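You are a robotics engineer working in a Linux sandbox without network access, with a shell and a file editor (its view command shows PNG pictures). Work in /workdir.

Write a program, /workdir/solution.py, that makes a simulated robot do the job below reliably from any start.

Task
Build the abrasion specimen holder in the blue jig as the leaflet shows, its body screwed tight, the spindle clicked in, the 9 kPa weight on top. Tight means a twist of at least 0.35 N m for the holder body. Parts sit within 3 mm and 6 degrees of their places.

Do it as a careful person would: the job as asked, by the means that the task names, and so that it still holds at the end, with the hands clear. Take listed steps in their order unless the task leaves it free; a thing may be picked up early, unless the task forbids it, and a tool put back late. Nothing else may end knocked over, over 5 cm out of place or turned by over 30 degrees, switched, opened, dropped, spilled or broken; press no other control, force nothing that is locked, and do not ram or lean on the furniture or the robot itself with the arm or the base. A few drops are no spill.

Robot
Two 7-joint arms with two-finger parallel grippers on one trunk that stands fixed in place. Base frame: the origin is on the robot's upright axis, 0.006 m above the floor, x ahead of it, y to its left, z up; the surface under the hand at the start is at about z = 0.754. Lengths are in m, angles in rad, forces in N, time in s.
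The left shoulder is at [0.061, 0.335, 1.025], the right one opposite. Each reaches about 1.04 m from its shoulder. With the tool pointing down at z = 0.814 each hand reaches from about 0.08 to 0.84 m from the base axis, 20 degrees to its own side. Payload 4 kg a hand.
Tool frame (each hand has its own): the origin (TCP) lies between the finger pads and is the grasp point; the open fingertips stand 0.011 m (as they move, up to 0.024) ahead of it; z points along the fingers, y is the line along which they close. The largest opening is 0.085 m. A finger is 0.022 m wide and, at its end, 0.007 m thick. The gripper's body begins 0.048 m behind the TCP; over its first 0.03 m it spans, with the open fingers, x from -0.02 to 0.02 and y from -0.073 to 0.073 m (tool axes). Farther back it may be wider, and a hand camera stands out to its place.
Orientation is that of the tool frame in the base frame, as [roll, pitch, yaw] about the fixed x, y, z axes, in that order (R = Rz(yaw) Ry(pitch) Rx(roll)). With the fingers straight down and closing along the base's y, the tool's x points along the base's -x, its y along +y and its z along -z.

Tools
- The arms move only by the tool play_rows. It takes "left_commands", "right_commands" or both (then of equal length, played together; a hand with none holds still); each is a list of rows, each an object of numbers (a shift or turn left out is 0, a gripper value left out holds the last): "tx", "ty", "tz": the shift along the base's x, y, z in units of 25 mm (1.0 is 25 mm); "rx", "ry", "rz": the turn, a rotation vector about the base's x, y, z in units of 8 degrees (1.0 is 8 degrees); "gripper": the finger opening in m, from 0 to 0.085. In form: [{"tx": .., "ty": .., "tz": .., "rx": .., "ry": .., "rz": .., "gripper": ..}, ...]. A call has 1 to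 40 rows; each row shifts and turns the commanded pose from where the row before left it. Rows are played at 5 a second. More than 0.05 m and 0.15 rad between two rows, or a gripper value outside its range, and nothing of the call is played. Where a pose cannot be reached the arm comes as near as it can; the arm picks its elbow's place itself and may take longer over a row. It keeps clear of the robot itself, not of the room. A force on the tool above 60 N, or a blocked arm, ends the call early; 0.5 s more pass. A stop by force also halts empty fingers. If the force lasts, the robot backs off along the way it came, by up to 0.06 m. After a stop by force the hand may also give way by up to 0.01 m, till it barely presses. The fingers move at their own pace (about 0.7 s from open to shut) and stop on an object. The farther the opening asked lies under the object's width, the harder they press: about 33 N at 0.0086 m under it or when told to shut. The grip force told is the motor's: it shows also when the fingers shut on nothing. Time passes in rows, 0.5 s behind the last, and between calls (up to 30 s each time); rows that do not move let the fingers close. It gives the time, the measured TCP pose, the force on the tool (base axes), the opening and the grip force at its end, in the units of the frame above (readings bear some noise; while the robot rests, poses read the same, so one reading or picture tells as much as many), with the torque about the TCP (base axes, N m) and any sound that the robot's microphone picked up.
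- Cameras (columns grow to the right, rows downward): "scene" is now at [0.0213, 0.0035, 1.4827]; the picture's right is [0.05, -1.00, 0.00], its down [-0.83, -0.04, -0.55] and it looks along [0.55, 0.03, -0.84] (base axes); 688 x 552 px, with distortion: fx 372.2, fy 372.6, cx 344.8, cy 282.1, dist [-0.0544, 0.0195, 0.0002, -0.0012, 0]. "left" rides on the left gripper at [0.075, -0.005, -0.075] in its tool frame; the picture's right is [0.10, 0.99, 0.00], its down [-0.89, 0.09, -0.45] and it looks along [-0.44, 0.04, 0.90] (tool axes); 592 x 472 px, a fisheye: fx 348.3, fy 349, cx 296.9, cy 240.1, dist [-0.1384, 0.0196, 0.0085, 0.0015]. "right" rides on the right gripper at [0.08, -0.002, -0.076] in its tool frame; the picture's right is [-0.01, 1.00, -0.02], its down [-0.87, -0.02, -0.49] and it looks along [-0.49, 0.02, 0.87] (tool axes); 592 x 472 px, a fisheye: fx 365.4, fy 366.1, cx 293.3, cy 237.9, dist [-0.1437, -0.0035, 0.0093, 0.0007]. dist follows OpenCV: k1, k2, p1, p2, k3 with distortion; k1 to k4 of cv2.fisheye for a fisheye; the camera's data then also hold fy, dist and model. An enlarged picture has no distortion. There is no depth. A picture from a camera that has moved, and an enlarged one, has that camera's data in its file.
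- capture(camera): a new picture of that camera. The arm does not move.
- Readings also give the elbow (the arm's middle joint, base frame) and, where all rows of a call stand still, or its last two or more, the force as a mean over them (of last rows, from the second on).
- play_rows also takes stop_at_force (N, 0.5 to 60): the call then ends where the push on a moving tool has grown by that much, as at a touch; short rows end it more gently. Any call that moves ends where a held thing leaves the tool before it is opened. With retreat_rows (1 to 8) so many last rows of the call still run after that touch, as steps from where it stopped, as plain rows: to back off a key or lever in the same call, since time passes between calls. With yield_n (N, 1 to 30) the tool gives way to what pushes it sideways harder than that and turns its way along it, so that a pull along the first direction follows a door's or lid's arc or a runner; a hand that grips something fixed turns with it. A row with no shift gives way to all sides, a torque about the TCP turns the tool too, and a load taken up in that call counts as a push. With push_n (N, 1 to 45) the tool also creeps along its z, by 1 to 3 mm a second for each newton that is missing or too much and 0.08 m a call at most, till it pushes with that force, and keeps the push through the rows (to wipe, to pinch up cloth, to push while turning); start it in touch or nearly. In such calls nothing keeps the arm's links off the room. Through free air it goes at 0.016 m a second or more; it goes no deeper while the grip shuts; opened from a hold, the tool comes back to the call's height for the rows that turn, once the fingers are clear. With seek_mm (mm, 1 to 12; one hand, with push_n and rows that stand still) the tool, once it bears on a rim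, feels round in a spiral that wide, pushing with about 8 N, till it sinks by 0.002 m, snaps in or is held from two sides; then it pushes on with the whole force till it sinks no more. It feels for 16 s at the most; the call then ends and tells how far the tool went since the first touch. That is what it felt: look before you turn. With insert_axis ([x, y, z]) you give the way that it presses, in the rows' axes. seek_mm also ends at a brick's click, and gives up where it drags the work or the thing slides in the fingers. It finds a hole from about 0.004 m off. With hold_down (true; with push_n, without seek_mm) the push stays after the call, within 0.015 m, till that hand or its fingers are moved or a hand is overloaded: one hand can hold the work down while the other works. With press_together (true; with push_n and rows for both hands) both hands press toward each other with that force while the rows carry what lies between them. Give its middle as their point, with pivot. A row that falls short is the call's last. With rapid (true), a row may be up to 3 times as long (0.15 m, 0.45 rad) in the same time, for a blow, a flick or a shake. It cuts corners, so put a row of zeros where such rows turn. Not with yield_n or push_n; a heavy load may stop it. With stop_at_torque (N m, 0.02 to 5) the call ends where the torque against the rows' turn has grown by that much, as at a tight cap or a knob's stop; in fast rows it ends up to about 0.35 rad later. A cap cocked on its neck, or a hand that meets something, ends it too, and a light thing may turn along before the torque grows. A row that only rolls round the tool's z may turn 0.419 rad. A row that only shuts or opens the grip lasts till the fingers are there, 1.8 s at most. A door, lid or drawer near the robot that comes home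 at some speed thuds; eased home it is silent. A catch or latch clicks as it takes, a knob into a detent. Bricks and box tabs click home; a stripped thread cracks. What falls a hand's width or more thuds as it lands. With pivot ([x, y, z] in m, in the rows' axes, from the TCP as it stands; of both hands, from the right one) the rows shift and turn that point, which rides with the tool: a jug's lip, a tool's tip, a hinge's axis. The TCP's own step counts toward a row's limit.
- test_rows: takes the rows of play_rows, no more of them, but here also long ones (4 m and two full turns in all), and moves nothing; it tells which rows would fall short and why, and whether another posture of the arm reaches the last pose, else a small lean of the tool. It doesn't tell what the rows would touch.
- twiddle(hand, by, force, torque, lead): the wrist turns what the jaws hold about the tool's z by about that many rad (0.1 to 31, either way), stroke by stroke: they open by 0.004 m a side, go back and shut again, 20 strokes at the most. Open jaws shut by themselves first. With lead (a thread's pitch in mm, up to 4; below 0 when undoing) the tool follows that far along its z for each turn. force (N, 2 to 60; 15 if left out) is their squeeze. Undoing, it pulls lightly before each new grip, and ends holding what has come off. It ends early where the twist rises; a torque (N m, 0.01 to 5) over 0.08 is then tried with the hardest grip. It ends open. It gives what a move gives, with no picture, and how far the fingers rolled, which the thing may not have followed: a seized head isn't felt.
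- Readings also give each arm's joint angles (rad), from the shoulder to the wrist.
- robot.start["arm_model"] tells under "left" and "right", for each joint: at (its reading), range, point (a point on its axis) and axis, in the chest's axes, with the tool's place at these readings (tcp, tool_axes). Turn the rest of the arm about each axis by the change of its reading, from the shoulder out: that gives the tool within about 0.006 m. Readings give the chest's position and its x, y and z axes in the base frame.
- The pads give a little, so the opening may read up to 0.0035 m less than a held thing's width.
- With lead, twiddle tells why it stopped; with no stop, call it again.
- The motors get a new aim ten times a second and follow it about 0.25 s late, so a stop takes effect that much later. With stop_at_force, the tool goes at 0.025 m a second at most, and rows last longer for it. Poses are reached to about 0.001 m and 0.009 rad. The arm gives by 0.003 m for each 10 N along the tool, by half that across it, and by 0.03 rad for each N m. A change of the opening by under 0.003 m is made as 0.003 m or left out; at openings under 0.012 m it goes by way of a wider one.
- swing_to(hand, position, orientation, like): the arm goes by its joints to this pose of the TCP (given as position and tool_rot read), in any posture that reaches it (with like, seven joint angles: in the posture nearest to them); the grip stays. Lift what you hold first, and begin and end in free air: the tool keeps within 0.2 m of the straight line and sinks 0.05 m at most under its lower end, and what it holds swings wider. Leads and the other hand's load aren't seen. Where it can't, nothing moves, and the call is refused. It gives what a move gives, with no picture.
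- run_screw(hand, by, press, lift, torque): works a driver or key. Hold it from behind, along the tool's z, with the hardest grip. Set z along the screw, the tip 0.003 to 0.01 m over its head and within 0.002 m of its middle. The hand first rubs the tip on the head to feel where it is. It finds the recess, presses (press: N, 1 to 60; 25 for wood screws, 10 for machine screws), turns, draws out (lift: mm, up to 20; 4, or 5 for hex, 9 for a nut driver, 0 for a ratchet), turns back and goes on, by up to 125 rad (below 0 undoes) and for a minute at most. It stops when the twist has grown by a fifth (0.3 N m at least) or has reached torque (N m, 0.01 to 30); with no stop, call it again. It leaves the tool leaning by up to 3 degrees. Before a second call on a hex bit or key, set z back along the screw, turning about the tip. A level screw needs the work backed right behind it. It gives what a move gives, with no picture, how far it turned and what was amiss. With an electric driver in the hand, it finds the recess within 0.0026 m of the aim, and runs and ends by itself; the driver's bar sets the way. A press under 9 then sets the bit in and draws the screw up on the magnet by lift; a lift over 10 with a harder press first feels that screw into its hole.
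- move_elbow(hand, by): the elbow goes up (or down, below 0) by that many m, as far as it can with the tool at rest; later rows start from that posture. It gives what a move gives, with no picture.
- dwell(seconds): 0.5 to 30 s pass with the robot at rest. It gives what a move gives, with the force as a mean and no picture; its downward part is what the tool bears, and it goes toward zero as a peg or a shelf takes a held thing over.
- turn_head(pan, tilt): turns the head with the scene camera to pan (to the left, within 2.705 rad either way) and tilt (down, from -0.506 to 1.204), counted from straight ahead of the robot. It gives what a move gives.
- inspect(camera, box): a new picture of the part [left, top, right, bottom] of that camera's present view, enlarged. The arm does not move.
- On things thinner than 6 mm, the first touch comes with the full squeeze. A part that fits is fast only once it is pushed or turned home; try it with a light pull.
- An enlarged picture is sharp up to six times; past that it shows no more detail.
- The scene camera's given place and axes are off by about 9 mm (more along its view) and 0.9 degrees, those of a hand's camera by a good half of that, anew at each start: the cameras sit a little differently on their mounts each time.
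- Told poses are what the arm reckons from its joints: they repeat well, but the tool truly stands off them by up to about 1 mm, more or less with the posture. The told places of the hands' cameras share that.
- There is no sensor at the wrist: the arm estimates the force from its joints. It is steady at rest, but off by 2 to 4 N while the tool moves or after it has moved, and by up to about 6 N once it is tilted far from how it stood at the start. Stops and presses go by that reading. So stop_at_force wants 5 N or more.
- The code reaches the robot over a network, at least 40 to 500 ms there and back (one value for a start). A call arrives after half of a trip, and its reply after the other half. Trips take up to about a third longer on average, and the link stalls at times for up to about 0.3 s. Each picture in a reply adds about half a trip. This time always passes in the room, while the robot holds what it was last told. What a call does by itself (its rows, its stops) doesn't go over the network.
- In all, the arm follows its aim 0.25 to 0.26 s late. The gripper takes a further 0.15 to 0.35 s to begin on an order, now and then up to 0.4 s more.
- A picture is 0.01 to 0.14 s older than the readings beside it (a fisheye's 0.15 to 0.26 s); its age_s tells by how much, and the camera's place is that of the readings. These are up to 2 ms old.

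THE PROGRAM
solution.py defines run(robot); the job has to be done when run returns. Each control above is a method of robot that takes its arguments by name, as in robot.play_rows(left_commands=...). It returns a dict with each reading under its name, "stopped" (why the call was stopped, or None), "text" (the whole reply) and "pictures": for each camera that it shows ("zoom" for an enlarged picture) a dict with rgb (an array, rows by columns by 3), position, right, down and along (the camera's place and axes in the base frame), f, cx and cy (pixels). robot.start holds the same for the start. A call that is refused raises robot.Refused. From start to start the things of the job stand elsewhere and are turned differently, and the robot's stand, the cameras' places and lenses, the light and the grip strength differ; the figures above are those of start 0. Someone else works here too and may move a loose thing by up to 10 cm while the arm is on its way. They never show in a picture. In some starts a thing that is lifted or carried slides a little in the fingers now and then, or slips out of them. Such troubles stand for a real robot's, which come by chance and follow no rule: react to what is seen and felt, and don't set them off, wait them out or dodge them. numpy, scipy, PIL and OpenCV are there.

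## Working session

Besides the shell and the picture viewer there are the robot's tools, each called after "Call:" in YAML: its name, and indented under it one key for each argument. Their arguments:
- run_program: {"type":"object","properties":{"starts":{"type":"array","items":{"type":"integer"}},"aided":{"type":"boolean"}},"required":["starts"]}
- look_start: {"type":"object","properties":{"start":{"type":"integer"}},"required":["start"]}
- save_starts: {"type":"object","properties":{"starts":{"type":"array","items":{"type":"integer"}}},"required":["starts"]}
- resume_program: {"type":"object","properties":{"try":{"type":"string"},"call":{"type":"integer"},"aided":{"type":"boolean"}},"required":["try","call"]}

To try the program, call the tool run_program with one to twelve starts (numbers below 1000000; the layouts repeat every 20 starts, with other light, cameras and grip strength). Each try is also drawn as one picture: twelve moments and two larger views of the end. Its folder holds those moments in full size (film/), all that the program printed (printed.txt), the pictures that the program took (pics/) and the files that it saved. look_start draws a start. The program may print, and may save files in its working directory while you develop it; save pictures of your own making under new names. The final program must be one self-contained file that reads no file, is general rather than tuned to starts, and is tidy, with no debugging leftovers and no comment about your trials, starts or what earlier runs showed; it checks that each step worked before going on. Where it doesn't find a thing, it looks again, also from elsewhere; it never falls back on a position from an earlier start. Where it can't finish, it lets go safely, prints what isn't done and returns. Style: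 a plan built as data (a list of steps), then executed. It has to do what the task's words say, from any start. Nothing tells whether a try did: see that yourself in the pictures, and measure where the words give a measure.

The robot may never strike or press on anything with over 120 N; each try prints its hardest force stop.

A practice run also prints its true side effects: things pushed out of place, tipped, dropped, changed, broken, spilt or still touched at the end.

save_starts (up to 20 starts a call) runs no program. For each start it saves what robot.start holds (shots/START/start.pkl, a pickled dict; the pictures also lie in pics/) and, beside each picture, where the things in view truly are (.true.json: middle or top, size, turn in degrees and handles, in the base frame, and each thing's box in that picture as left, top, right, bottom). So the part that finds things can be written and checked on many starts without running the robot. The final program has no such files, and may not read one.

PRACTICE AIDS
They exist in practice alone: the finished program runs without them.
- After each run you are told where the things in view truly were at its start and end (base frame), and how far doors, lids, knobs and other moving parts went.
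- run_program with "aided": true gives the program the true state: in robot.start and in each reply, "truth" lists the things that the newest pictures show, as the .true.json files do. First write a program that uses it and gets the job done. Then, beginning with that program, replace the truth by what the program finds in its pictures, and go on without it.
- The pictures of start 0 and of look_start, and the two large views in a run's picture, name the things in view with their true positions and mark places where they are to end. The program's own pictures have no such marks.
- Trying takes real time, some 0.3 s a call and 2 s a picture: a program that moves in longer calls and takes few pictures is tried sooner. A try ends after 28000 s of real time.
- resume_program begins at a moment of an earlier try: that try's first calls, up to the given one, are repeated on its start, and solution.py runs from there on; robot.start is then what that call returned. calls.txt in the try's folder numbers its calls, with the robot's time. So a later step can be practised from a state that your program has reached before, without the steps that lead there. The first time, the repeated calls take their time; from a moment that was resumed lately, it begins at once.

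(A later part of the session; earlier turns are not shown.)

```bash
cd /workdir && cat dev/e_bench.py
```

```text
# ---------------------------------------------------------------- the workplace

@dataclass(frozen=True)
class Part:
    """How a part is handled; lengths are nominal mm."""
    shape: Shape
    width: float                    # between the fingers
    grip: float                     # height of the fingertips on the part
    base: Shape                     # what it comes to rest on
    seat: float                     # how high on that its foot rests
    slack: float = 1.5              # how much higher it may stop and still count as seated
    perches: tuple = (0, 10, 12)    # heights over the table at which it may stand, the usual one first
    tilts: tuple = (0.25, 0.5)      # at which it may lie after a fall
    low_grips: tuple = ()           # other heights at which it can be taken then
    laid: float = 0.7               # tilt at which it is put down then, for it to tip upright or to be taken anew
    rival: Shape = None             # what it could be mistaken for
    tint: tuple = None              # of a soft disc, which bends in the grip and is known by its colour there

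    @property
    def soft(self):
        return self.tint is not None


HEADINGS = np.arange(36) * np.pi / 18
LEANS = np.arange(-11, 12) * 0.15
VANTAGES = ((0.36, 0.0, 1.0), (0.48, -0.15, 1.1), (0.3, 0.15, 0.9))    # x of the parked hands, head pan, head tilt
JIG_FLOOR = 10
PAD_DEPTH = 5 * MM


class Bench:
    """What is known of the workplace, and how the hands get about in it."""

    def __init__(self, robot):
        self.link = Link(robot)
        self.head = Camera(self.link, "scene")
        self.arms = [Arm(self.link, name) for name in ("left", "right")]
        self.cameras = [self.head, *self.arms]
        self.park_height = max(min(arm.tool.position[2] + 0.08, arm.shoulder[2] + 0.155) for arm in self.arms)
        self.vantages = itertools.cycle(VANTAGES)
        self.vantage = next(self.vantages)
        self.jig = None
        self.clutter = None
        self.offsets = {}           # calibrated arm: where it finds the jig, from self.jig
        self.places = {}            # shape: where it was last seen lying
        self.stack = {JIG: 0.0}     # shape: height of its foot over the floor of the jig's pocket
        self.heights = []           # measured scales in height, with their weights
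        self.tiles = {}             # camera: its enlarged views of the table since the last survey
        self.last_looks = {}        # shape: the vantage and the head's view from when it was last seen
        self.mistaken = []          # sightings that a close look did not bear out
        self.hopes = {}             # shape that is lost: for each cell of the clutter map, how likely it lies there
        self.laid_out = None        # where a fallen part was last put down
        self.astray = {}            # shape of a disc: where it has caught on the ring's rim
        self.patted = set()         # shapes of discs that have been patted down
        self.tight = False

    @property
    def table(self):
        return self.jig.on_axis(-JIG_FLOOR)[2]

    def perches(self, part):
        return self.table + np.array(part.perches) * self.jig.tall * MM

    def in_jig(self, shape, height, arm=None):
        return replace(self.jig, shape=shape, foot=self.jig.foot + self.offsets.get(arm, 0) + UP * height)

    def built(self, arm=None):
        return [self.in_jig(shape, height, arm) for shape, height in self.stack.items()]

    def known(self):
        return self.built() + list(self.places.values())

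    def seat(self, part, arm=None):
        return self.in_jig(part.shape, self.stack[part.base] + part.seat * self.jig.tall * MM, arm)

    def summit(self, arm):
        return max((thing.top for thing in self.built(arm)), key=lambda top: top[2])

    def add_to_stack(self, part):
        self.stack[part.shape] = self.seat(part).foot[2] - self.jig.foot[2]
        self.places.pop(part.shape, None)
        self.clutter.account_for(self.known())

    def note(self, thing, weight):
        """Remember where a part lies; all parts share one scale in height, so learn that too."""
        self.places[thing.shape] = thing
        self.heights.append((thing.tall, weight * min(thing.shape.height, 30)**2))
        self.jig = replace(self.jig, tall=np.average([h[0] for h in self.heights], weights=[h[1] for h in self.heights]))
        self.clutter.account_for(self.known())

    # ------------------------------------------------------------ getting about

    def cleared(self, tool, held=None):
        """The pose, raised as far as the clutter needs."""
        points = np.vstack([tool.hull()] + ([tool.carrying(held).hull()] if held else []))
        return tool.raised(max(self.clutter.depth(points, 0.012).max() + 0.012, 0))

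    def travel(self, arm, goal):
        """Up, across and down, as low as the clutter allows, with the other arm out of the way."""
        for other in self.arms:
            if other is not arm and not other.is_at(self.parked(other)):
                self.park(other)
        start = arm.tool
        height = max(self.cleared(pose.raised(self.table - pose.position[2]), arm.held).position[2]
                     for pose in arm.path(start, goal, 0.012))
        stations = [arm.within_reach(pose.at_least(height)) for pose in (start, goal) if pose.position[2] < height]
        in_clutter = not goal.is_near(self.cleared(goal), 8 * MM, 0.1)
        for pose in stations + [arm.within_reach(self.cleared(goal)) if in_clutter else goal]:
            arm.move(pose, **({"pace": 0.03} if arm.held else {"grip": goal.opening}))
        if in_clutter:
            arm.approach(goal)

    def parked(self, arm):
        position = np.array([self.vantage[0], 0.45 * arm.side, self.park_height])
        return Tool(position, tool_axes(bearing(position - WORK_CENTRE), -0.4))

    def park(self, arm):
        parked = self.parked(arm)
        for rise in (0.1, 1.0):
            if arm.tool.position[2] < self.park_height - 0.03:
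                arm.go(arm.within_reach(arm.tool.at_least(min(arm.tool.position[2] + rise, self.park_height))))
        if not arm.is_at(parked) and arm.tool.position[2] > self.park_height - 0.05:
            arm.go(parked, grip=None if arm.held else OPEN)
        if arm.twisted or not arm.is_at(parked):
            arm.swing(parked)

    def balks_near(self, tool):
        return sum(apart(tool.position, pose.position) < 0.05 for arm in self.arms for pose in arm.balked)

    def crowding(self, tool):
        """How deep the hand is in the clutter; this weighs more where it has had trouble."""
        hull = tool.hull()
        inside, close, near = (np.clip(self.clutter.depth(hull, margin) + 0.005, 0, 0.03) for margin in (0, 0.012, 0.024))
        wariness = 4 * self.balks_near(tool) * (hull[:, 2] > self.table + 0.005)
        return np.sum((2 + wariness) * inside + close + 0.3 * near)

    def awkwardness(self, arm, tool):
        """What speaks against a pose: clutter, the arm's limits, the robot's trunk, a slanting hand."""
        spare = min(arm.spare_reach(tool), arm.spare_reach(tool.raised(0.08)))
        roll = abs(arm.roll(tool))
        if spare < 0 or roll > ROLL_LIMIT or tool.lowest < self.table - 3 * MM:
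            return np.inf
        across_trunk = -arm.side * tool.position[1] - 0.7 * (tool.position[0] - 0.3)
        near_trunk = Clutter.TRUNK_FRONT - tool.hull()[:, 0].min()
        slant = 2 / max(tool.axes[2, 2]**2, 0.01) - 2 + 10 * abs(tool.axes[2, 1])
        balks = sum(tool.is_near(pose, 0.15, 0.6) for pose in arm.balked)
        return (self.crowding(tool) + 0.2 * max(roll - 2.3, 0) + 0.5 * max(0.1 - spare, 0) + 0.1 * balks
                + 10 * max(across_trunk, 0) + 10 * max(near_trunk, 0) + slant)

    def easiest(self, arm, poses, more=lambda pose: 0.0):
        """The least cost among the poses, and its pose; among equals, the one that the hand turns least for."""
        roll = arm.roll(arm.tool)
        return min(((self.awkwardness(arm, pose) + 0.02 * abs(arm.roll(pose) - roll) + more(pose), pose)
                    for pose in poses), key=lambda pair: pair[0])

    def grasp_pose(self, part, thing, heading, lean=0.0):
        """The open hand round a thing; heading and lean count as if the thing stood upright."""
        thing = thing.righted() if part.soft else thing
        width = part.width * thing.wide * MM
        axes = upright(thing.axes[:, 2]).T @ tool_axes(heading, lean)
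        over_corner = PAD_DEPTH * np.cos(lean) + (0 if part.soft else 0.011 * abs(np.sin(lean)))
        pinch = thing.on_axis(part.grip) + thing.axes[:, 2] * over_corner
        shut = Tool(pinch - axes[:, 2] * (tip_lead(width) - PAD_DEPTH), axes, width)
        too_low = self.table + (-2.5 if part.soft else 1.5) * MM - shut.lowest
        if 0 < too_low < (8 if part.soft else 5) * MM:
            shut = shut.raised(too_low)
        return replace(shut, opening=max(width + 0.014, 0.028))

    def grasp_poses(self, part, thing, lean):
        headings = bearing(thing.axes[:, 2]) + HEADINGS[::18] if thing.tilt > 0.65 else HEADINGS
        return [self.grasp_pose(part, thing, heading, lean) for heading in headings]

    def choose_grasp(self, part, thing, arms, goal=None):
        """The arm and its pose that suit both taking the thing and putting it in the jig, or at another goal."""
        neighbours = [other.hull() for other in self.known() if other.shape is not part.shape]

        def trouble(pose):
            jams = thing.fallen and replace(pose, opening=(part.width + 3) * MM).contains(thing.hull()).any()
            return 3 * (sum(map(pose.strikes, neighbours)) + jams) + 1.5 * abs(pose.axes[:, 1] @ thing.axes[:, 2])

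        ways = [part] + [replace(part, grip=grip) for grip in part.low_grips if thing.fallen]
        least, choice = np.inf, None
        for lean, arm, way in itertools.product(sorted(LEANS, key=abs), arms, ways):
            leaning = 0.0 if thing.fallen else 2.5 * abs(lean)
            if leaning < least:
                cost, grasp = self.easiest(arm, self.grasp_poses(way, thing, lean), trouble)
                cost += self.easiest(arm, self.grasp_poses(way, goal or self.seat(part, arm), lean))[0] + leaning
                if cost < least:
                    least, choice = cost, (arm, grasp)
        if not choice:
            raise Setback(f"the {part.shape.name} is out of reach")
        return choice

    def stopover(self, part, thing):
        """Where on open table a fallen part is to be put before it can go to the jig; None if it can go at once."""
        laid = self.laid_out
        if not thing.fallen or (laid and laid.fallen and apart(laid.top, thing.top) < 0.05):
            return None
        options = [(arm, Tool(spot + UP * 0.04, tool_axes(heading, 0.8), 0.03))
                   for arm in self.offsets for spot in self.clutter.open_spots() for heading in HEADINGS[::3]]
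        _, pose = min(options, key=lambda o: self.awkwardness(*o) + apart(o[1].position, thing.middle)
                      + abs(o[1].axes[:, 2] @ level(bearing(o[0].wrist(o[1]))) - 0.2))
        thing = thing.righted().turned(-pose.axes[:, 1] * part.laid, thing.middle)
        return thing.shifted(pose.position - thing.middle).resting(self.table)

    def hand_over_jig(self):
        """An arm whose camera looks down on what is built; one is brought there if none is."""
        for arm in self.offsets:
            if apart(arm.tool.position, self.jig.foot) < 0.05:
                return arm
        options = [(arm, arm.within_reach(Tool(self.summit(arm) + UP * 0.14, tool_axes(heading))))
                   for arm in self.offsets for heading in HEADINGS]
        arm, pose = min(options, key=lambda option: self.awkwardness(option[0], option[1].raised(-0.09)))
        self.travel(arm, self.cleared(pose))
        return arm

    # ------------------------------------------------------------ looking

    def stand_back(self):
        for arm in self.arms:
            self.park(arm)
        if not np.allclose(self.link.state["head pan, tilt"], self.vantage[1:], atol=0.02):
            self.link.call("turn_head", pan=self.vantage[1], tilt=self.vantage[2])
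        self.tiles = {}
        return [camera.look() for camera in self.cameras]

    def survey(self):
        self.clutter = Clutter(self.stand_back(), self.jig, self.table)
        self.clutter.account_for(self.known())

    def confirm(self, camera, part, guess):
        """The guess, tried in an enlarged view; its match is zero if the part's rival explains that view better."""
        view = camera.look_at(guess, 0.035)
        thing = recognise(guess, view, 0.012, self.built())
        if part.rival:
            rival = recognise(replace(guess.righted(), shape=part.rival, tall=1.0), view, 0.012, self.built(), 0.06)
            taken = part.rival in self.places and apart(self.places[part.rival].foot, thing.foot) < 0.01
            if rival.margin > (-0.2 if taken else thing.margin):
                return replace(thing, match=0.0)
        return thing

    def cross_check(self, camera, thing):
        """The thing at the height at which another camera sees it too; a picture on the leaflet fails this."""
        sight = camera.wide.camera()[0] - thing.middle
        rises = self.table + np.arange(0, 0.045, 0.01) - thing.hull()[:, 2].min()
        guesses = [replace(thing, foot=thing.foot + sight * rise / sight[2], wide=self.jig.wide) for rise in rises]
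        for other in sorted(set(self.cameras) - {camera}, key=lambda c: apart(c.wide.camera()[0], thing.foot)):
            view = other.look_at(thing, 0.05)
            there = best(recognise(guess, view, 0.008, self.built()) for guess in guesses)
            if there.proven:
                return triangulate([there, guesses[0]], [view, camera.wide])[0]
        return replace(thing, match=0.0)

    def search(self, camera, pose):
        """The likeliest places on the table for a thing in this pose, as one camera shows it."""
        centre = at_height(WORK_CENTRE, self.table)
        if camera not in self.tiles:
            areas = [plane_grid(centre + [x, y, 0], 0.24, 0.24) for x in (-0.2, 0.2) for y in (-0.4, 0, 0.4)]
            self.tiles[camera] = [camera.enlarge(np.vstack([area, area[1:] + UP * 0.05])) for area in areas]
        spots = plane_grid(centre, 0.6, 0.1)[2:-2].reshape(-1, 3)
        spots = [spot for spot in spots if self.clutter.openness(spot) > 0.1]
        return distinct_ones(guess for guess in candidates(pose, self.tiles[camera], spots)
                             if guess.match > 0.15 and self.clutter.openness(guess.middle) > 0.45)

    def likely_spot(self, shape):
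        """Where to look for a lost thing next: near its last place, above all where something new has turned up."""
        cells = self.clutter.cells
        if shape not in self.hopes:
            vantage, before = self.last_looks.get(shape, (None, None))
            fresh = 0.05 * ~self.clutter.bare
            if vantage == self.vantage:
                fresh += self.head.wide.sample(fresh_detail(before, self.head.wide), cells + UP * 0.01)
            far = np.linalg.norm(cells - self.places.get(shape, self.jig).foot, axis=-1)
            self.hopes[shape] = ndimage.gaussian_filter(fresh * self.clutter.top, 4) * np.exp(-far / 0.15)
        spot = cells.reshape(-1, 3)[np.argmax(self.hopes[shape])]
        self.hopes[shape][np.linalg.norm(cells - spot, axis=-1) < 0.06] = 0
        return spot

    def close_views(self, arm, over, points):
        """Views of the points from beside a pose and from that pose, where the hand stays."""
        over = arm.within_reach(over)
        sides = [arm.within_reach(self.cleared(over.shifted(side * over.axes[:, 1] + UP * 0.02)))
                 for side in (-0.08, 0.08)]
        beside = min(sides, key=lambda pose: pose.position[2] - 2 * apart(pose.position, over.position)
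                     + 0.1 * min(self.awkwardness(arm, pose), 2))
        views = []
        for pose in (beside, over):
            self.travel(arm, pose)
            views.append(arm.enlarge(points))
        return views

    def look_closely(self, poses, spot):
        """The best match for a thing in one of the poses that a hand's camera finds round a spot."""
        arm = min(self.offsets, key=lambda a: abs(apart(a.shoulder, spot) - 0.45))
        _, over = self.easiest(arm, [arm.within_reach(Tool(spot + UP * 0.15, tool_axes(h))) for h in HEADINGS])
        views, built = self.close_views(arm, self.cleared(over), spot + 0.11 * circle(12)), self.built(arm)
        guesses = distinct_ones(guess for pose in poses for guess in candidates(pose, views[1:], [spot]))
        return best(fit(locate(guess, views, built), views, leeway(aside=1, up=1), built, reaches=(0.55,))
                    for guess in guesses[:5])

    def sightings(self, part):
        """Things that may be the part: at its last place, then standing anywhere, then fallen."""
        if part.shape in self.places:
            yield self.confirm(self.head, part, self.places[part.shape])
        standing = self.in_jig(part.shape, 0).resting(self.perches(part)[0])
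        for camera in self.cameras:
            guesses = self.search(camera, standing)[:5]
            strong = sum(guess.match > 0.75 * guesses[0].match for guess in guesses[:3])
            for group in (guesses[:strong], guesses[strong:]):
                for thing in sorted((self.confirm(camera, part, guess) for guess in group), key=lambda t: -t.match):
                    if thing.proven:
                        yield self.cross_check(camera, thing)
        fallen = [pose.resting(self.table + 5 * MM) for pose in [standing] + standing.tipped(part.tilts)]
        for _ in range(3):
            thing = self.look_closely(fallen, self.likely_spot(part.shape))
            if all(apart(thing.middle, other.middle) > 0.01 for other in self.known() if other.shape is not part.shape):
                yield thing

    def find(self, part):
        """The first clear sighting of the part, or else the best one."""
        found = []
        for thing in self.sightings(part):
            doubts = sum(wrong.shape is part.shape and apart(wrong.middle, thing.middle) < 0.015 for wrong in self.mistaken)
            found.append(replace(thing, match=thing.match - 0.15 * doubts))
            if found[-1].margin > 0.08:
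                break
        if not any(thing.proven for thing in found):
            self.vantage = next(self.vantages)
            raise Setback(f"the {part.shape.name} is nowhere to be seen")
        self.last_looks[part.shape] = self.vantage, self.head.wide
        self.hopes.pop(part.shape, None)
        self.note(best(found), 0.05)
        return replace(best(found), wide=self.jig.wide, tall=self.jig.tall)

    def measure(self, arm, part, guess, grasp):
        """The part's exact pose, as the arm's own camera sees it."""
        over = grasp.over(guess, 0.03)
        if guess.fallen:
            headings = bearing(guess.axes[:, 2]) + HEADINGS[[0, 3, 15, 18, 21, 33]]
            _, over = self.easiest(arm, [Tool(guess.middle, tool_axes(h)).over(guess, 0.05) for h in headings])
        views, built = self.close_views(arm, over, guess.hull()[:, None] + 0.03 * circle(8)), self.built(arm)
        guesses = [guess, guess.turned(np.pi * guess.axes[:, 0], guess.middle)] if guess.fallen else [guess]
        thing = best(locate(guess, views, built) for guess in guesses)
        perches = self.perches(part) + self.offsets[arm][2]
        perch = perches[np.argmin(abs(perches - thing.foot[2]))]
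        steady = leeway(aside=1, up=0.3, tilt=0.003, yaw=0.03, wide=0.005, tall=0.03)
        if thing.match and thing.tilt < 0.08 and abs(perch - thing.foot[2]) < 2.5 * MM:
            thing = fit(replace(thing.righted(), foot=at_height(thing.middle, perch)), views, steady, built)
        rival = part.rival and fit(replace(thing, shape=part.rival).resting(perches.min()), views, steady, built)
        discoloured = part.soft and not any(map(thing.shows_colour, views))
        if not thing.proven or discoloured or (rival and rival.margin > thing.margin):
            self.mistaken.append(guess)
            raise Setback(f"the {part.shape.name} is not where it was seen")
        self.note(thing, 1.0)
        return thing
```

```bash
cd /workdir && cat dev/f_steps.py; cat dev/z_dbg.py
```

```text
# ---------------------------------------------------------------- getting ready

# wrist roll, height over the jig and shift to the side of each view that calibrates a hand's camera
CALIBRATION_VIEWS = ((2.4, 0.2, 0.08), (2.4, 0.2, -0.08), (2.4, 0.1, 0.0), (0.9, 0.13, 0.0),
                     (-0.9, 0.13, 0.0), (-2.4, 0.2, 0.06), (-2.4, 0.1, 0.0))


def find_jig(bench, _):
    for rough in spot_jig(bench.stand_back())[:4]:
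        views = [camera.look_at(rough, 0.04) for camera in bench.cameras]
        jig = jig_from(views, rough)
        if jig.proven:
            bench.jig = jig
            for camera, view in zip(bench.cameras, views):
                align(view, jig)
                camera.zoom_gains = white_balance(view, jig)
            return
    bench.vantage = next(bench.vantages)
    raise Setback("the jig is nowhere to be seen")


def calibrate(bench, arm):
    """Fit the hand camera's mount and the jig to views from all round, and take the jig's height by touch."""
    jig, views = bench.jig, []
    for roll, height, aside in CALIBRATION_VIEWS:
        axes = tool_axes(bearing(jig.foot - arm.shoulder) + arm.side * roll)
        pose = Tool(jig.foot + UP * height + axes @ [0.7 * abs(aside), aside, 0], axes)
        bench.travel(arm, arm.within_reach(bench.cleared(arm.within_reach(pose))))
        views.append(arm.look_at(jig, 0.025))
    arm.mount[:] = 0
    jig = fit(jig_from(views, jig), views, leeway(aside=10, up=10, yaw=0.1, wide=0.1, tall=0.06),
              mount_leeway=MOUNT_LEEWAY, reaches=(14, 10, 7, 5, 3.5, 2.5, 1.6, 1.0, 0.7, 0.5, 0.5))
    if not jig.proven:
        raise Setback(f"the {arm.name} camera's views of the jig do not agree")
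    _, touch = bench.easiest(arm, [Tool(jig.foot + UP * tip_lead(0.02), tool_axes(h), 0.02) for h in HEADINGS])
    bench.travel(arm, touch.raised(0.025))
    if not arm.go(touch.raised(-0.02), pace=1.2 * MM, stop_at_force=7):
        raise Setback("the floor of the jig's pocket was not felt")
    error = arm.tool.position[2] - touch.position[2]
    arm.mount[:3] += UP * error @ views[-1].camera()[1]
    return jig.raised(error)


def calibrate_hands(bench, _):
    for arm in sorted(bench.arms, key=lambda a: apart(a.shoulder, bench.jig.foot)):
        if arm not in bench.offsets and arm.spare_reach(Tool(bench.jig.foot + UP * 0.12, tool_axes(0))) > 0:
            bench.survey()
            jig = calibrate(bench, arm)
            if not bench.offsets:
                bench.jig = replace(jig, tall=1.0)
                bench.stand_back()
                for camera in bench.cameras:
                    if camera is not arm:
                        align(camera.look_at(jig, 0.04), jig)
            bench.offsets[arm] = jig.foot - bench.jig.foot


def take_stock(bench, _):
    """Find all parts now, so that the hands keep clear of them; one that is missed is sought again in its turn."""
    bench.survey()
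    for part in dict.fromkeys(step.part for step in PLAN if step.part):
        try:
            bench.find(part)
        except Setback as setback:
            print(f"Taking stock: {setback}.")
        if not all(arm.is_at(bench.parked(arm)) for arm in bench.arms):
            bench.survey()


# ---------------------------------------------------------------- handling parts

def fetch(bench, part):
    """Find the part and lift it; returns the arm that holds it, and its stopover if it needs one."""
    bench.survey()
    bench.link.sounds.clear()
    guess = bench.find(part)
    stopover = bench.stopover(part, guess)
    arm, grasp = bench.choose_grasp(part, guess, bench.offsets, stopover)
    thing = bench.measure(arm, part, guess, grasp)
    arm, grasp = bench.choose_grasp(part, thing, [arm], stopover)
    width = part.width * thing.wide * MM
    over = grasp.over(thing, 0.004)
    if not arm.tool.is_near(over, 0.07, 0.2):
        bench.travel(arm, grasp.over(thing, 0.03))
    arm.approach(over, grip=over.opening)
    arm.settle(over)
    if part.soft and thing.foot[2] < bench.table + 0.016 and (abs(over.axes[2, 0]) > 0.1 or bench.balks_near(over) > 2):
        drag_clear(bench, arm, part, thing)
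        raise Setback(f"the {part.shape.name} had to be slid out into the open first")
    if part.soft:
        arm.grip(width + 4.8 * MM)
        arm.go(grasp, pace=MM, stop_at_force=7)
        arm.grip(width + 1.6 * MM)
        arm.grip(width - 1.6 * MM)
    else:
        arm.approach(grasp)
        arm.settle(grasp)
        arm.grip(width - 0.01)
    held = arm.tool.holding(thing.righted() if part.soft else thing)
    arm.held = replace(held, foot=held.foot * [1, 0, 1]) if part.soft else held
    arm.balked.append(grasp)
    if not feels_held(arm, part):
        raise Setback(f"the fingers did not close on the {part.shape.name}")
    arm.move(arm.tool.raised(0.009 if part.soft else 0.02), pace=0.002 if part.soft else 0.004)
    see_in_hand(bench, arm, part)
    if part.soft and abs(disc_outline(arm, part)[1]) > 0.055 + 0.03 * bench.balks_near(grasp):
        arm.go(grasp, pace=2 * MM, stop_at_force=7)
        release(arm, part)
        raise Setback(f"the {part.shape.name} hung askew between the fingers")
    arm.balked.remove(grasp)
    bench.clutter.remove(thing)
    return arm, stopover


def drag_clear(bench, arm, part, disc):
    """Slide a fallen disc with the shut fingertips to where an upright hand can pinch it."""
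    def cost(place):
        bare = bench.clutter.bare[bench.clutter.index(np.vstack([place.hull(), (place.hull() + disc.hull()) / 2]))]
        return bench.easiest(arm, bench.grasp_poses(part, place, 0.0))[0] - 2 * bare.mean()

    place = min((disc.shifted(shift).resting(bench.table) for shift in 0.055 * circle(16)), key=cost)
    arm.grip(0.0)
    arm.go(arm.tool.raised(-0.02), pace=MM, stop_at_force=7)
    arm.go(arm.tool.shifted(at_height(place.foot - disc.foot, -MM)), pace=3 * MM, stop_at_force=20)
    arm.go(arm.tool.raised(0.05), pace=0.01)
    bench.places[part.shape] = place


def feels_held(arm, part):
    if part.soft:
        return arm.read("grasp_force") < 10 and arm.held.top[2] < tip_lead(arm.tool.opening) + MM
    return abs(arm.tool.opening - part.width * arm.held.wide * MM) < 4.5 * MM


def disc_outline(arm, part):
    """Whether a soft disc shows between the fingers, and how skewed it is there; a skewed one is about to fall."""
    view, radius = arm.look_at(arm.load, 0.02), arm.held.radius
    points = plane_grid(at_height(arm.held.top, tip_lead(arm.tool.opening) - 7 * MM), 0.035, 0.5 * MM).reshape(-1, 3)
    points = points[view.sample(view.mask(part.tint), arm.tool.to_base(points)) & (abs(points[:, 1]) < radius)]
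    if len(points) * (0.5 * MM)**2 < 0.25 * np.pi * radius**2:
        return False, 0.0
    return points[:, 0].mean() < arm.held.top[0] + 6 * MM, 4 * np.cov(points.T)[0, 1] / radius**2


def see_in_hand(bench, arm, part):
    """Look how the part sits between the fingers now; returns whether it has slid."""
    if part.soft:
        if not disc_outline(arm, part)[0]:
            raise Setback(f"the {part.shape.name} is not seen between the fingers")
        return False
    expected, built = arm.load, bench.built(arm)
    view = arm.look_at(expected, 0.02)
    seen = fit(expected, [view], leeway(aside=1, up=0.3, tilt=0.005, yaw=0.02), built)
    tipped = [expected.turned(arm.tool.axes[:, 1] * angle, arm.tool.position).raised(rise)
              for angle in np.linspace(-0.24, 0.24, 9) for rise in np.linspace(-0.009, 0.006, 6)]
    slid = best(slide(thing, view, 0.012, built) for thing in tipped)
    slid = fit(slid, [view], leeway(aside=2, up=2, tilt=0.04, yaw=0.05), built)
    if slid.match > seen.match + 0.05:
        seen = slid
    if seen.match < 0.8 * part.shape.proof:
        raise Setback(f"the {part.shape.name} is not seen between the fingers")
    arm.held = arm.tool.holding(seen)
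    return np.linalg.norm(seen.foot - expected.foot) > 2 * MM


def line_up(bench, arm, part):
    """Bring the held part just over its place; returns the pose in which it would be seated."""
    seat, summit = bench.seat(part, arm), bench.summit(arm)
    yaws = seat.yaw + HEADINGS[::6 if part.shape.slabs[0].sides else 1]
    _, seated = bench.easiest(arm, [arm.tool.putting(arm.held, seat.foot, turn(UP * yaw)) for yaw in yaws])
    axes = seated.carrying(arm.held).axes
    for _ in range(4):
        bench.travel(arm, arm.tool.putting(arm.held, summit + UP * 0.02, axes))
        if not see_in_hand(bench, arm, part):
            break
    hover = arm.tool.putting(arm.held, summit + UP * 0.004, axes)
    if part.soft:
        hover = hover.over(bench.in_jig(RING, 0, arm), 1.2 * MM)
    arm.approach(hover)
    arm.settle(hover, arm.held.foot)
    return arm.tool.putting(arm.held, seat.foot, axes)


def lower(bench, arm, part):
    """Lower the held part till it rests, feeling round for the way in where it stops short."""
    for _ in range(3):
        seated = line_up(bench, arm, part)

        def is_down():
            return arm.tool.position[2] < seated.position[2] + part.slack * MM

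        arm.go(seated.raised(-0.004), pace=1.6 * MM, stop_at_force=7)
        if not is_down():
            arm.rest(2, push_n=10, seek_mm=3, insert_axis=[0, 0, -1])
        if is_down():
            return
        arm.move(arm.tool.raised(0.02), pace=0.005)
    raise Setback(f"the {part.shape.name} does not go down into its place")


def release(arm, part):
    for wider in (3.6, 6.0) if part.soft else (max(14.0, 30.0 - part.width),):
        arm.grip(arm.tool.opening + wider * MM)
    arm.held = None
    arm.go(arm.tool.raised(0.05), pace=0.015)


def put_down(bench, arm, part, place):
    poses = [arm.tool.putting(arm.held, place.foot, place.axes @ turn(UP * yaw)) for yaw in np.arange(0, 6.3, 0.03)]
    _, pose = bench.easiest(arm, poses)
    with suppress(Setback):
        bench.travel(arm, pose.raised(0.025))
    floor = pose.position[2] - (0 if part.soft else 0.02)
    arm.go(arm.tool.raised(floor - arm.tool.position[2]), pace=2 * MM, stop_at_force=7)
    release(arm, part)
    bench.places[part.shape] = place if place.fallen else place.righted().resting(place.hull()[:, 2].min())


def set_in(bench, part):
    arm, stopover = fetch(bench, part)
    if stopover:
        put_down(bench, arm, part, stopover)
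        bench.laid_out = stopover
    else:
        lower(bench, arm, part)
        release(arm, part)


def lay_in(bench, part):
    """The fingers do not fit into the ring beside a disc, so they let it go right over the rim."""
    if part.shape not in bench.astray:
        arm, _ = fetch(bench, part)
        line_up(bench, arm, part)
        release(arm, part)
    else:
        nudge_into_ring(bench, part)


def nudge_into_ring(bench, part):
    """Shove a disc that has caught on the rim to the middle, and pat it down."""
    arm = bench.hand_over_jig()
    ring, seat = bench.in_jig(RING, 0, arm), bench.seat(part, arm)
    headings = bearing(bench.astray.pop(part.shape) - ring.foot) + np.array([-0.5, 0.5]) * np.pi
    _, pose = bench.easiest(arm, [Tool(ring.foot, tool_axes(h), 2 * seat.radius).over(ring, 0.8 * MM) for h in headings])
    reach_down(bench, arm, replace(pose, opening=0.075))
    for opening in np.linspace(0.06, pose.opening, 4):
        arm.grip(opening)
    arm.grip(pose.opening + 0.01)
    arm.move(pose.raised(0.02), pace=0.005)
    arm.grip(0.0)
    arm.settle(pose.raised(0.02))
    down = replace(pose, opening=0.0).over(seat, 0.5 * MM)
    for aside in (0, 4, -4, 0):
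        arm.go(down.shifted(down.axes[:, 0] * aside * MM), pace=2 * MM, stop_at_force=9)
    arm.go(pose.raised(0.05), pace=0.01)
    bench.patted.add(part.shape)


def reach_down(bench, arm, pose):
    """Bring the open hand round what is built in the jig."""
    over = max((pose.over(thing, 0.012) for thing in bench.built(arm)), key=lambda p: p.position[2])
    if apart(arm.tool.position, over.position) < 0.01 and arm.tool.is_near(over, 0.1, 0.2):
        arm.approach(over, grip=over.opening)
    else:
        bench.travel(arm, over)
    arm.approach(pose)
    arm.settle(pose)


def click_in(bench, part):
    arm = bench.hand_over_jig()
    reach_down(bench, *bench.choose_grasp(part, bench.seat(part, arm), [arm]))
    arm.grip(0.0)
    for push in (15, 30, 45):
        if not heard_click(bench):
            arm.rest(5, push_n=push, insert_axis=[0, 0, -1])
    arm.ease_off()
    release(arm, part)


def free_sector(bench, arm, part):
    """The pose from which the hand can turn the part farthest clockwise, that angle, and what speaks against it."""
    thing = bench.seat(part, arm)
    poses = [bench.grasp_pose(part, thing, bearing(thing.foot - arm.shoulder) + roll) for roll in np.arange(-2.6, 2.65, 0.1)]
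    costs = ndimage.maximum_filter1d([bench.awkwardness(arm, pose) for pose in poses], 11, mode="constant", cval=np.inf)
    runs, _ = ndimage.label(costs <= costs.min() + 0.08)
    longest = np.flatnonzero(runs == np.bincount(runs, runs > 0).argmax())
    return poses[min(longest[-1] + 5, len(poses) - 1)], 0.1 * (len(longest) + 9), costs.min()


def screw_tight(bench, part):
    arm, start, sweep, _ = min(((arm, *free_sector(bench, arm, part)) for arm in bench.offsets),
                               key=lambda o: o[3] - 0.1 * o[2] + apart(o[0].tool.position, bench.jig.foot))
    reach_down(bench, arm, start)
    width = part.width * bench.jig.wide * MM

    def stroke(angle, pace, torque):
        """Grip, turn clockwise, let go and turn back; returns whether the twist rose to the torque."""
        arm.grip(width - 0.01)
        resisted, turned = arm.spin(-angle, pace, stop_at_torque=torque)
        arm.grip(width + 0.008)
        arm.spin(-turned, 0.41)
        arm.move(replace(start, opening=arm.tool.opening))
        return resisted

    for _ in range(int(45 / sweep)):
        if stroke(sweep, 0.35, 0.5):
            stroke(1.0, 0.04, 0.75)
            bench.tight = stroke(0.5, 0.04, 0.55)
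        if bench.tight:
            break
    arm.move(arm.tool.raised(0.06), pace=0.015)


def let_go(bench, part):
    """Put what a hand still holds back where it came from, open the hands, and look afresh."""
    for arm in bench.arms:
        if arm.held and feels_held(arm, part) and (not part.soft or disc_outline(arm, part)[0]):
            place = bench.places[part.shape]
            put_down(bench, arm, part, place.righted() if part.soft else place)
        arm.held = None
        arm.grip(max(arm.tool.opening + 0.012, 0.03))
    if bench.jig:
        bench.survey()


# ---------------------------------------------------------------- checks

def sits_in_place(bench, part):
    arm = bench.hand_over_jig()
    seat = bench.seat(part, arm)
    view = arm.look_at(seat, 0.02)
    others = [thing for thing in bench.built(arm) if thing.shape is not part.shape]
    seen = fit(seat, [view], leeway(aside=1, up=1, tilt=0.02, yaw=0.03), others)
    square = np.linalg.norm(seen.middle - seat.middle) < 3 * MM and seen.tilt < 0.09
    return seen.proven and seen.shows_colour(view) and square


def lies_in_ring(bench, part):
    """Whether the disc's colour and edge show it flat on the ring's floor; notes where it has caught if it has.

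    One that springs up within the ring after a pat passes too: the insert seats only once it has pressed it flat.
    """
    arm = bench.hand_over_jig()
    jig, ring = bench.built(arm)[:2]
    view = arm.look_at(ring, 0.02)
    seen_ring = fit(ring, [view], leeway(aside=1, yaw=0.03), [jig])
    seat = bench.seat(part, arm).shifted(seen_ring.foot - ring.foot)
    seat = fit(seat, [view], leeway(aside=0.5, up=0.5, tilt=0.01), [seen_ring], reaches=(1.6, 1.0, 0.7))
    floor = seat.to_base(np.vstack([radius * circle(24) for radius in (5, 11, 16)]) + UP * part.shape.height)
    rim = seen_ring.to_base(22 * circle(48) + UP * RING.height)
    on_floor, on_rim = (view.sample(view.mask(part.tint), points)
                        for points in (floor[in_sight(view, floor, [seen_ring])], rim))
    flat = seat.match > 0.8 and on_floor.mean() > 0.9
    if on_rim.mean() < 0.08 and (flat or part.shape in bench.patted and on_floor.mean() > 0.6):
        return True
    if on_floor.mean() > 0.3:
        bench.astray[part.shape] = np.average(rim, axis=0, weights=on_rim + 1e-6)
    return False


def heard_click(bench):
    return any("snap" in sound or "click" in sound for sound in bench.link.sounds)


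# ---------------------------------------------------------------- the plan

@dataclass(frozen=True)
class Step:
    says: str
    do: Callable
    check: Callable
    part: Part = None


DISC_PERCHES = (24, 0, 10, 12)
TRIES = 10

PLAN = [
    Step("find the jig", find_jig, lambda bench, _: bench.jig is not None),
    Step("calibrate the hands on the jig", calibrate_hands, lambda bench, _: bool(bench.offsets)),
    Step("take stock of the parts", take_stock, lambda bench, _: bool(bench.places)),
    Step("seat the clamp ring in the jig", set_in, sits_in_place,
         Part(RING, width=45, grip=8.5, base=JIG, seat=0, tilts=(0.25, 0.5, 1.65))),
    Step("lay the cloth specimen in the ring", lay_in, lies_in_ring,
         Part(CLOTH, width=38, grip=-5, base=RING, seat=2.8, perches=DISC_PERCHES, tint=RED)),
    Step("lay the foam disc on the cloth", lay_in, lies_in_ring,
         Part(FOAM, width=38, grip=-5, base=CLOTH, seat=1.5, perches=DISC_PERCHES, rival=INSERT, tint=DEEP_YELLOW)),
    Step("set the brass insert on the foam", set_in, sits_in_place,
         Part(INSERT, width=14, grip=13, base=FOAM, seat=3, tilts=(0.25, 0.5, 2.05))),
    Step("set the holder body on the ring", set_in, sits_in_place,
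         Part(BODY, width=56, grip=3, base=RING, seat=14.4, tilts=(0.25, 0.5, 2.13))),
    Step("screw the holder body tight", screw_tight, lambda bench, part: bench.tight and sits_in_place(bench, part),
         Part(BODY, width=56, grip=2, base=RING, seat=10.2)),
    Step("stand the spindle in the body", set_in, sits_in_place,
         Part(SPINDLE, width=8, grip=71.5, base=BODY, seat=27, slack=4, perches=(17, 12, 0),
              tilts=(1.25, 1.54, 1.85), low_grips=(19, 38), laid=-1.54)),
    Step("click the spindle home", click_in, lambda bench, part: heard_click(bench) and sits_in_place(bench, part),
         Part(SPINDLE, width=8, grip=72.5, base=BODY, seat=26.4)),
    Step("put the 9 kPa weight on the spindle", set_in, sits_in_place,
         Part(WEIGHT, width=56, grip=4, base=SPINDLE, seat=69, slack=4, tilts=(0.25, 0.5, 1.57), rival=THICK_WEIGHT)),
]


def carry_out(step, bench):
    """Try a step until its check holds; returns whether it does."""
    for _ in range(TRIES):
        for action in (step.do, let_go):
            try:
                action(bench, step.part)
                if not step.check(bench, step.part):
                    break
                if step.part:
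                    bench.add_to_stack(step.part)
                return True
            except Setback as setback:
                print(f"While trying to {step.says}: {setback}.")
    return False


def run(robot):
    bench = Bench(robot)
    left_over = list(itertools.dropwhile(lambda step: carry_out(step, bench), PLAN))
    try:
        for arm in bench.arms:
            bench.park(arm)
    except Setback as setback:
        print(f"While clearing the hands: {setback}.")
    print("Not done: " + "; ".join(step.says for step in left_over) + "." if left_over else "The holder is built.")


# ======== dev logging
import pickle as _pk, time as _tm, traceback as _tb
np.set_printoptions(precision=2,suppress=True,linewidth=200)
_R0=_tm.time(); _N=[0]; TRUTH={}; _T=[0]; _B=[None]
_TN={'clamp ring':'clamp ring','cloth specimen':'cloth specimen','foam disc':'foam disc','brass insert':'brass insert','holder body':'holder body','spindle':'holder spindle','9 kPa weight':'thin loading weight'}
def dbg(*a):
    with open('dbg.txt','a') as f: print(f'[{_N[0]} t{_T[0]:.0f} c{_tm.process_time():.0f} r{_tm.time()-_R0:.0f}]',*a,file=f)
_call=Link.call
def _logged(self,name,**k):
    r=_call(self,name,**k); _N[0]+=1; _T[0]=self.state['t']
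    h=k.get('hand') or ('left' if 'left_commands' in k else 'right' if 'right_commands' in k else None)
    if h:
        with open('trace.txt','a') as f: print(_N[0],'t%.1f'%_T[0],name[:5],h[0],len(k.get(h+'_commands',[])),np.round(np.array(self.state[h+'_position'])*1000,1).tolist(),self.state[h+'_tool_rot'],'F',self.state[h+'_contact_force'],'g',self.state[h+'_grip_width'],'q',np.round(self.state[h+'_joint angles'],2).tolist(),file=f)
    for t in r.get('truth') or []: TRUTH[t['name']]=dict(t,n=_N[0])
    extra=[l for l in r['text'].split('\n') if l and not l.startswith(('t:','left_','right_','chest','head pan','taken')) and 'joints allow' not in l and 'has an f' not in l]
    if r['stopped'] or extra: dbg('  call',{a:b for a,b in k.items() if 'commands' not in a},[x.split('; the commanded pose')[0].replace('the force on the tool changed by as much as was asked','force')[:160] for x in extra])
    for cam,p in r.get('pictures',{}).items():
        d=dict(p); d['rgb']=cv2.imencode('.png',p['rgb'])[1]
        b=_B[0]; mount={c.name:c.mount.copy() for c in b.cameras}[k['camera']] if b else None
        with open('log.pks','ab') as f: _pk.dump(dict(n=_N[0],cam=k.get('camera'),kind=cam,pic=d,mount=mount,gains={c.name:c.zoom_gains for c in b.cameras}[k['camera']] if b else 1.0,state={a:b for a,b in self.state.items() if a not in('pictures','arm_model','text')}),f)
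    return r
Link.call=_logged
def _tup(t): return None if t is None else (t.shape.name,t.foot,t.axes,t.wide,t.tall,t.match)
def _keep(tag,**k):
    with open('log.pks','ab') as f: _pk.dump(dict(n=_N[0],tag=tag,**k),f)
def _d(t):
    T=TRUTH.get(_TN.get(t.shape.name)); s=f'{t.shape.name} m{t.match:.2f} at {np.round(t.foot*1000,1)} tilt {np.degrees(t.tilt):.1f} w{t.wide:.3f} t{t.tall:.3f}'
    if T and T['n']>=_N[0]-3: s+=f" err {np.round((t.middle-T['centre'])*1000,1)} ttilt {T['tilt']} h{T['size'][2]}"
    return s
def _hook(owner,name,show):
    f=getattr(owner,name) if owner else globals()[name]
    def g(*a,**k):
        r=f(*a,**k); show(r,*a,**k); return r
    if owner: setattr(owner,name,g)
    else: globals()[name]=g
_FITS=[]
_hook(None,'fit',lambda r,*a,**k:_FITS.append(r))
_hook(Bench,'__init__',lambda r,b,*a:_B.__setitem__(0,b))
_hook(Bench,'confirm',lambda r,b,c,p,g:dbg('confirm',c.name,'g%.2f'%g.match,_d(r)))
_hook(Bench,'cross_check',lambda r,b,c,g:dbg('cross',_d(r),[round(f.match,2) for f in _FITS[-5:]]))
_hook(None,'locate',lambda r,g,*a:(dbg('locate',_d(r)),_keep('locate',guess=_tup(g),thing=_tup(r))))
_hook(Bench,'likely_spot',lambda r,*a:dbg('NOTE spot',r*1000))
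_hook(Bench,'measure',lambda r,*a:(dbg('measure',_d(r)),_keep('measure',thing=_tup(r))))
_hook(Bench,'choose_grasp',lambda r,b,p,t,a,goal=None:dbg('grasp',r[0].name,'roll %.2f lean %.2f'%(r[0].roll(r[1]),np.arctan2(t.axes[:,2]@r[1].axes[:,0],-t.axes[:,2]@r[1].axes[:,2])),'at %.0f'%t.to_own(r[1].to_base(UP*0.018))[2],('NOTE stopover %s %s'%(goal.middle,goal.axes[:,2])) if goal else '','awk %.2f'%b.awkwardness(*r),['STRIKES '+o.shape.name for o in b.known() if o.shape is not p.shape and r[1].strikes(o.hull())] or ''))
_hook(None,'calibrate',lambda r,b,a:dbg('calib',a.name,_d(r),'yaw %.3f'%r.yaw,'mount',a.mount*1000))
_hook(None,'see_in_hand',lambda r,b,a,p:(dbg('inhand',r,_d(a.load),'held',a.held.foot*1000,'near %.2f wide %.2f'%(_FITS[-2].match,_FITS[-1].match),'open',a.tool.opening,a.read('grasp_force')),_keep('inhand',thing=_tup(a.load))))
_hook(None,'lower',lambda r,b,a,p:dbg('lowered',(a.load.foot-b.seat(p,a).foot)*1000,a.read('contact_force')))
_hook(None,'free_sector',lambda r,b,a,p:dbg('sector',a.name,'roll %.2f sweep %.2f cost %.2f'%(a.roll(r[0]),r[1],r[2])))
_hook(Arm,'spin',lambda r,a,angle,pace,**k:k and dbg('spin',angle,r,a.read('ft_torque')[2],a.read('grasp_force')))
_hook(None,'disc_outline',lambda r,a,p:dbg('outline',r[0],'%.2f'%r[1]))
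_release=release
def release(arm,part):
    dbg('release',arm.read('contact_force'),arm.tool.opening); _release(arm,part)
_carry=carry_out
def _state(b):
    return dict(gains={c.name:c.zoom_gains for c in b.cameras},jig=_tup(b.jig),mounts={c.name:c.mount.copy() for c in b.cameras},offsets={a.name:o for a,o in b.offsets.items()},places=[_tup(t) for t in b.places.values()],stack={s.name:h for s,h in b.stack.items()},heights=list(b.heights),park=b.park_height)
def carry_out(step,bench):
    dbg('==',step.says); _keep('state',says=step.says,bench=_state(bench))
    def do(b,p):
        try: step.do(b,p)
        except Setback as e: dbg('SETBACK',e,[f.name for f in _tb.extract_tb(e.__traceback__) if f.name!='g'][1:]); raise
    def check(b,p):
        k=len(_FITS)
        try: r=step.check(b,p)
        except Setback as e: dbg('SETBACK in check',e); raise
        T=p and TRUTH.get(_TN[p.shape.name])
        dbg('check',r,(_d(_FITS[-1])+' off %s'%((_FITS[-1].middle-b.seat(p).middle)*1000)) if len(_FITS)>k else (T and (T['centre'],T['tilt'],T['foot_top_z'],T['n'])))
        return r
    return _carry(replace(step,do=do,check=check),bench)
def resume(robot,S,says,first):
    shapes={s.name:s for s in (JIG,RING,CLOTH,FOAM,INSERT,BODY,SPINDLE,WEIGHT)}
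    mk=lambda t:Thing(shapes[t[0]],*t[1:])
    robot.start['pictures']={c:robot.capture(camera=c)['pictures'][c] for c in('scene','left','right')}; _N[0]+=3
    b=Bench(robot); b.jig=mk(S['jig']); b.park_height=S['park']; b.heights=S['heights']
    for c in b.cameras: c.mount[:]=S['mounts'][c.name]; c.zoom_gains=S.get('gains',{}).get(c.name,1.0)
    b.offsets={a:S['offsets'][a.name] for a in b.arms if a.name in S['offsets']}
    b.places={mk(t).shape:mk(t) for t in S['places']}; b.stack={shapes[n]:h for n,h in S['stack'].items()}
    b.last_looks={s:(b.vantage,View(first,b.head.mount)) for s in b.places}; b.survey()
    return b,PLAN[[s.says for s in PLAN].index(says):]
```

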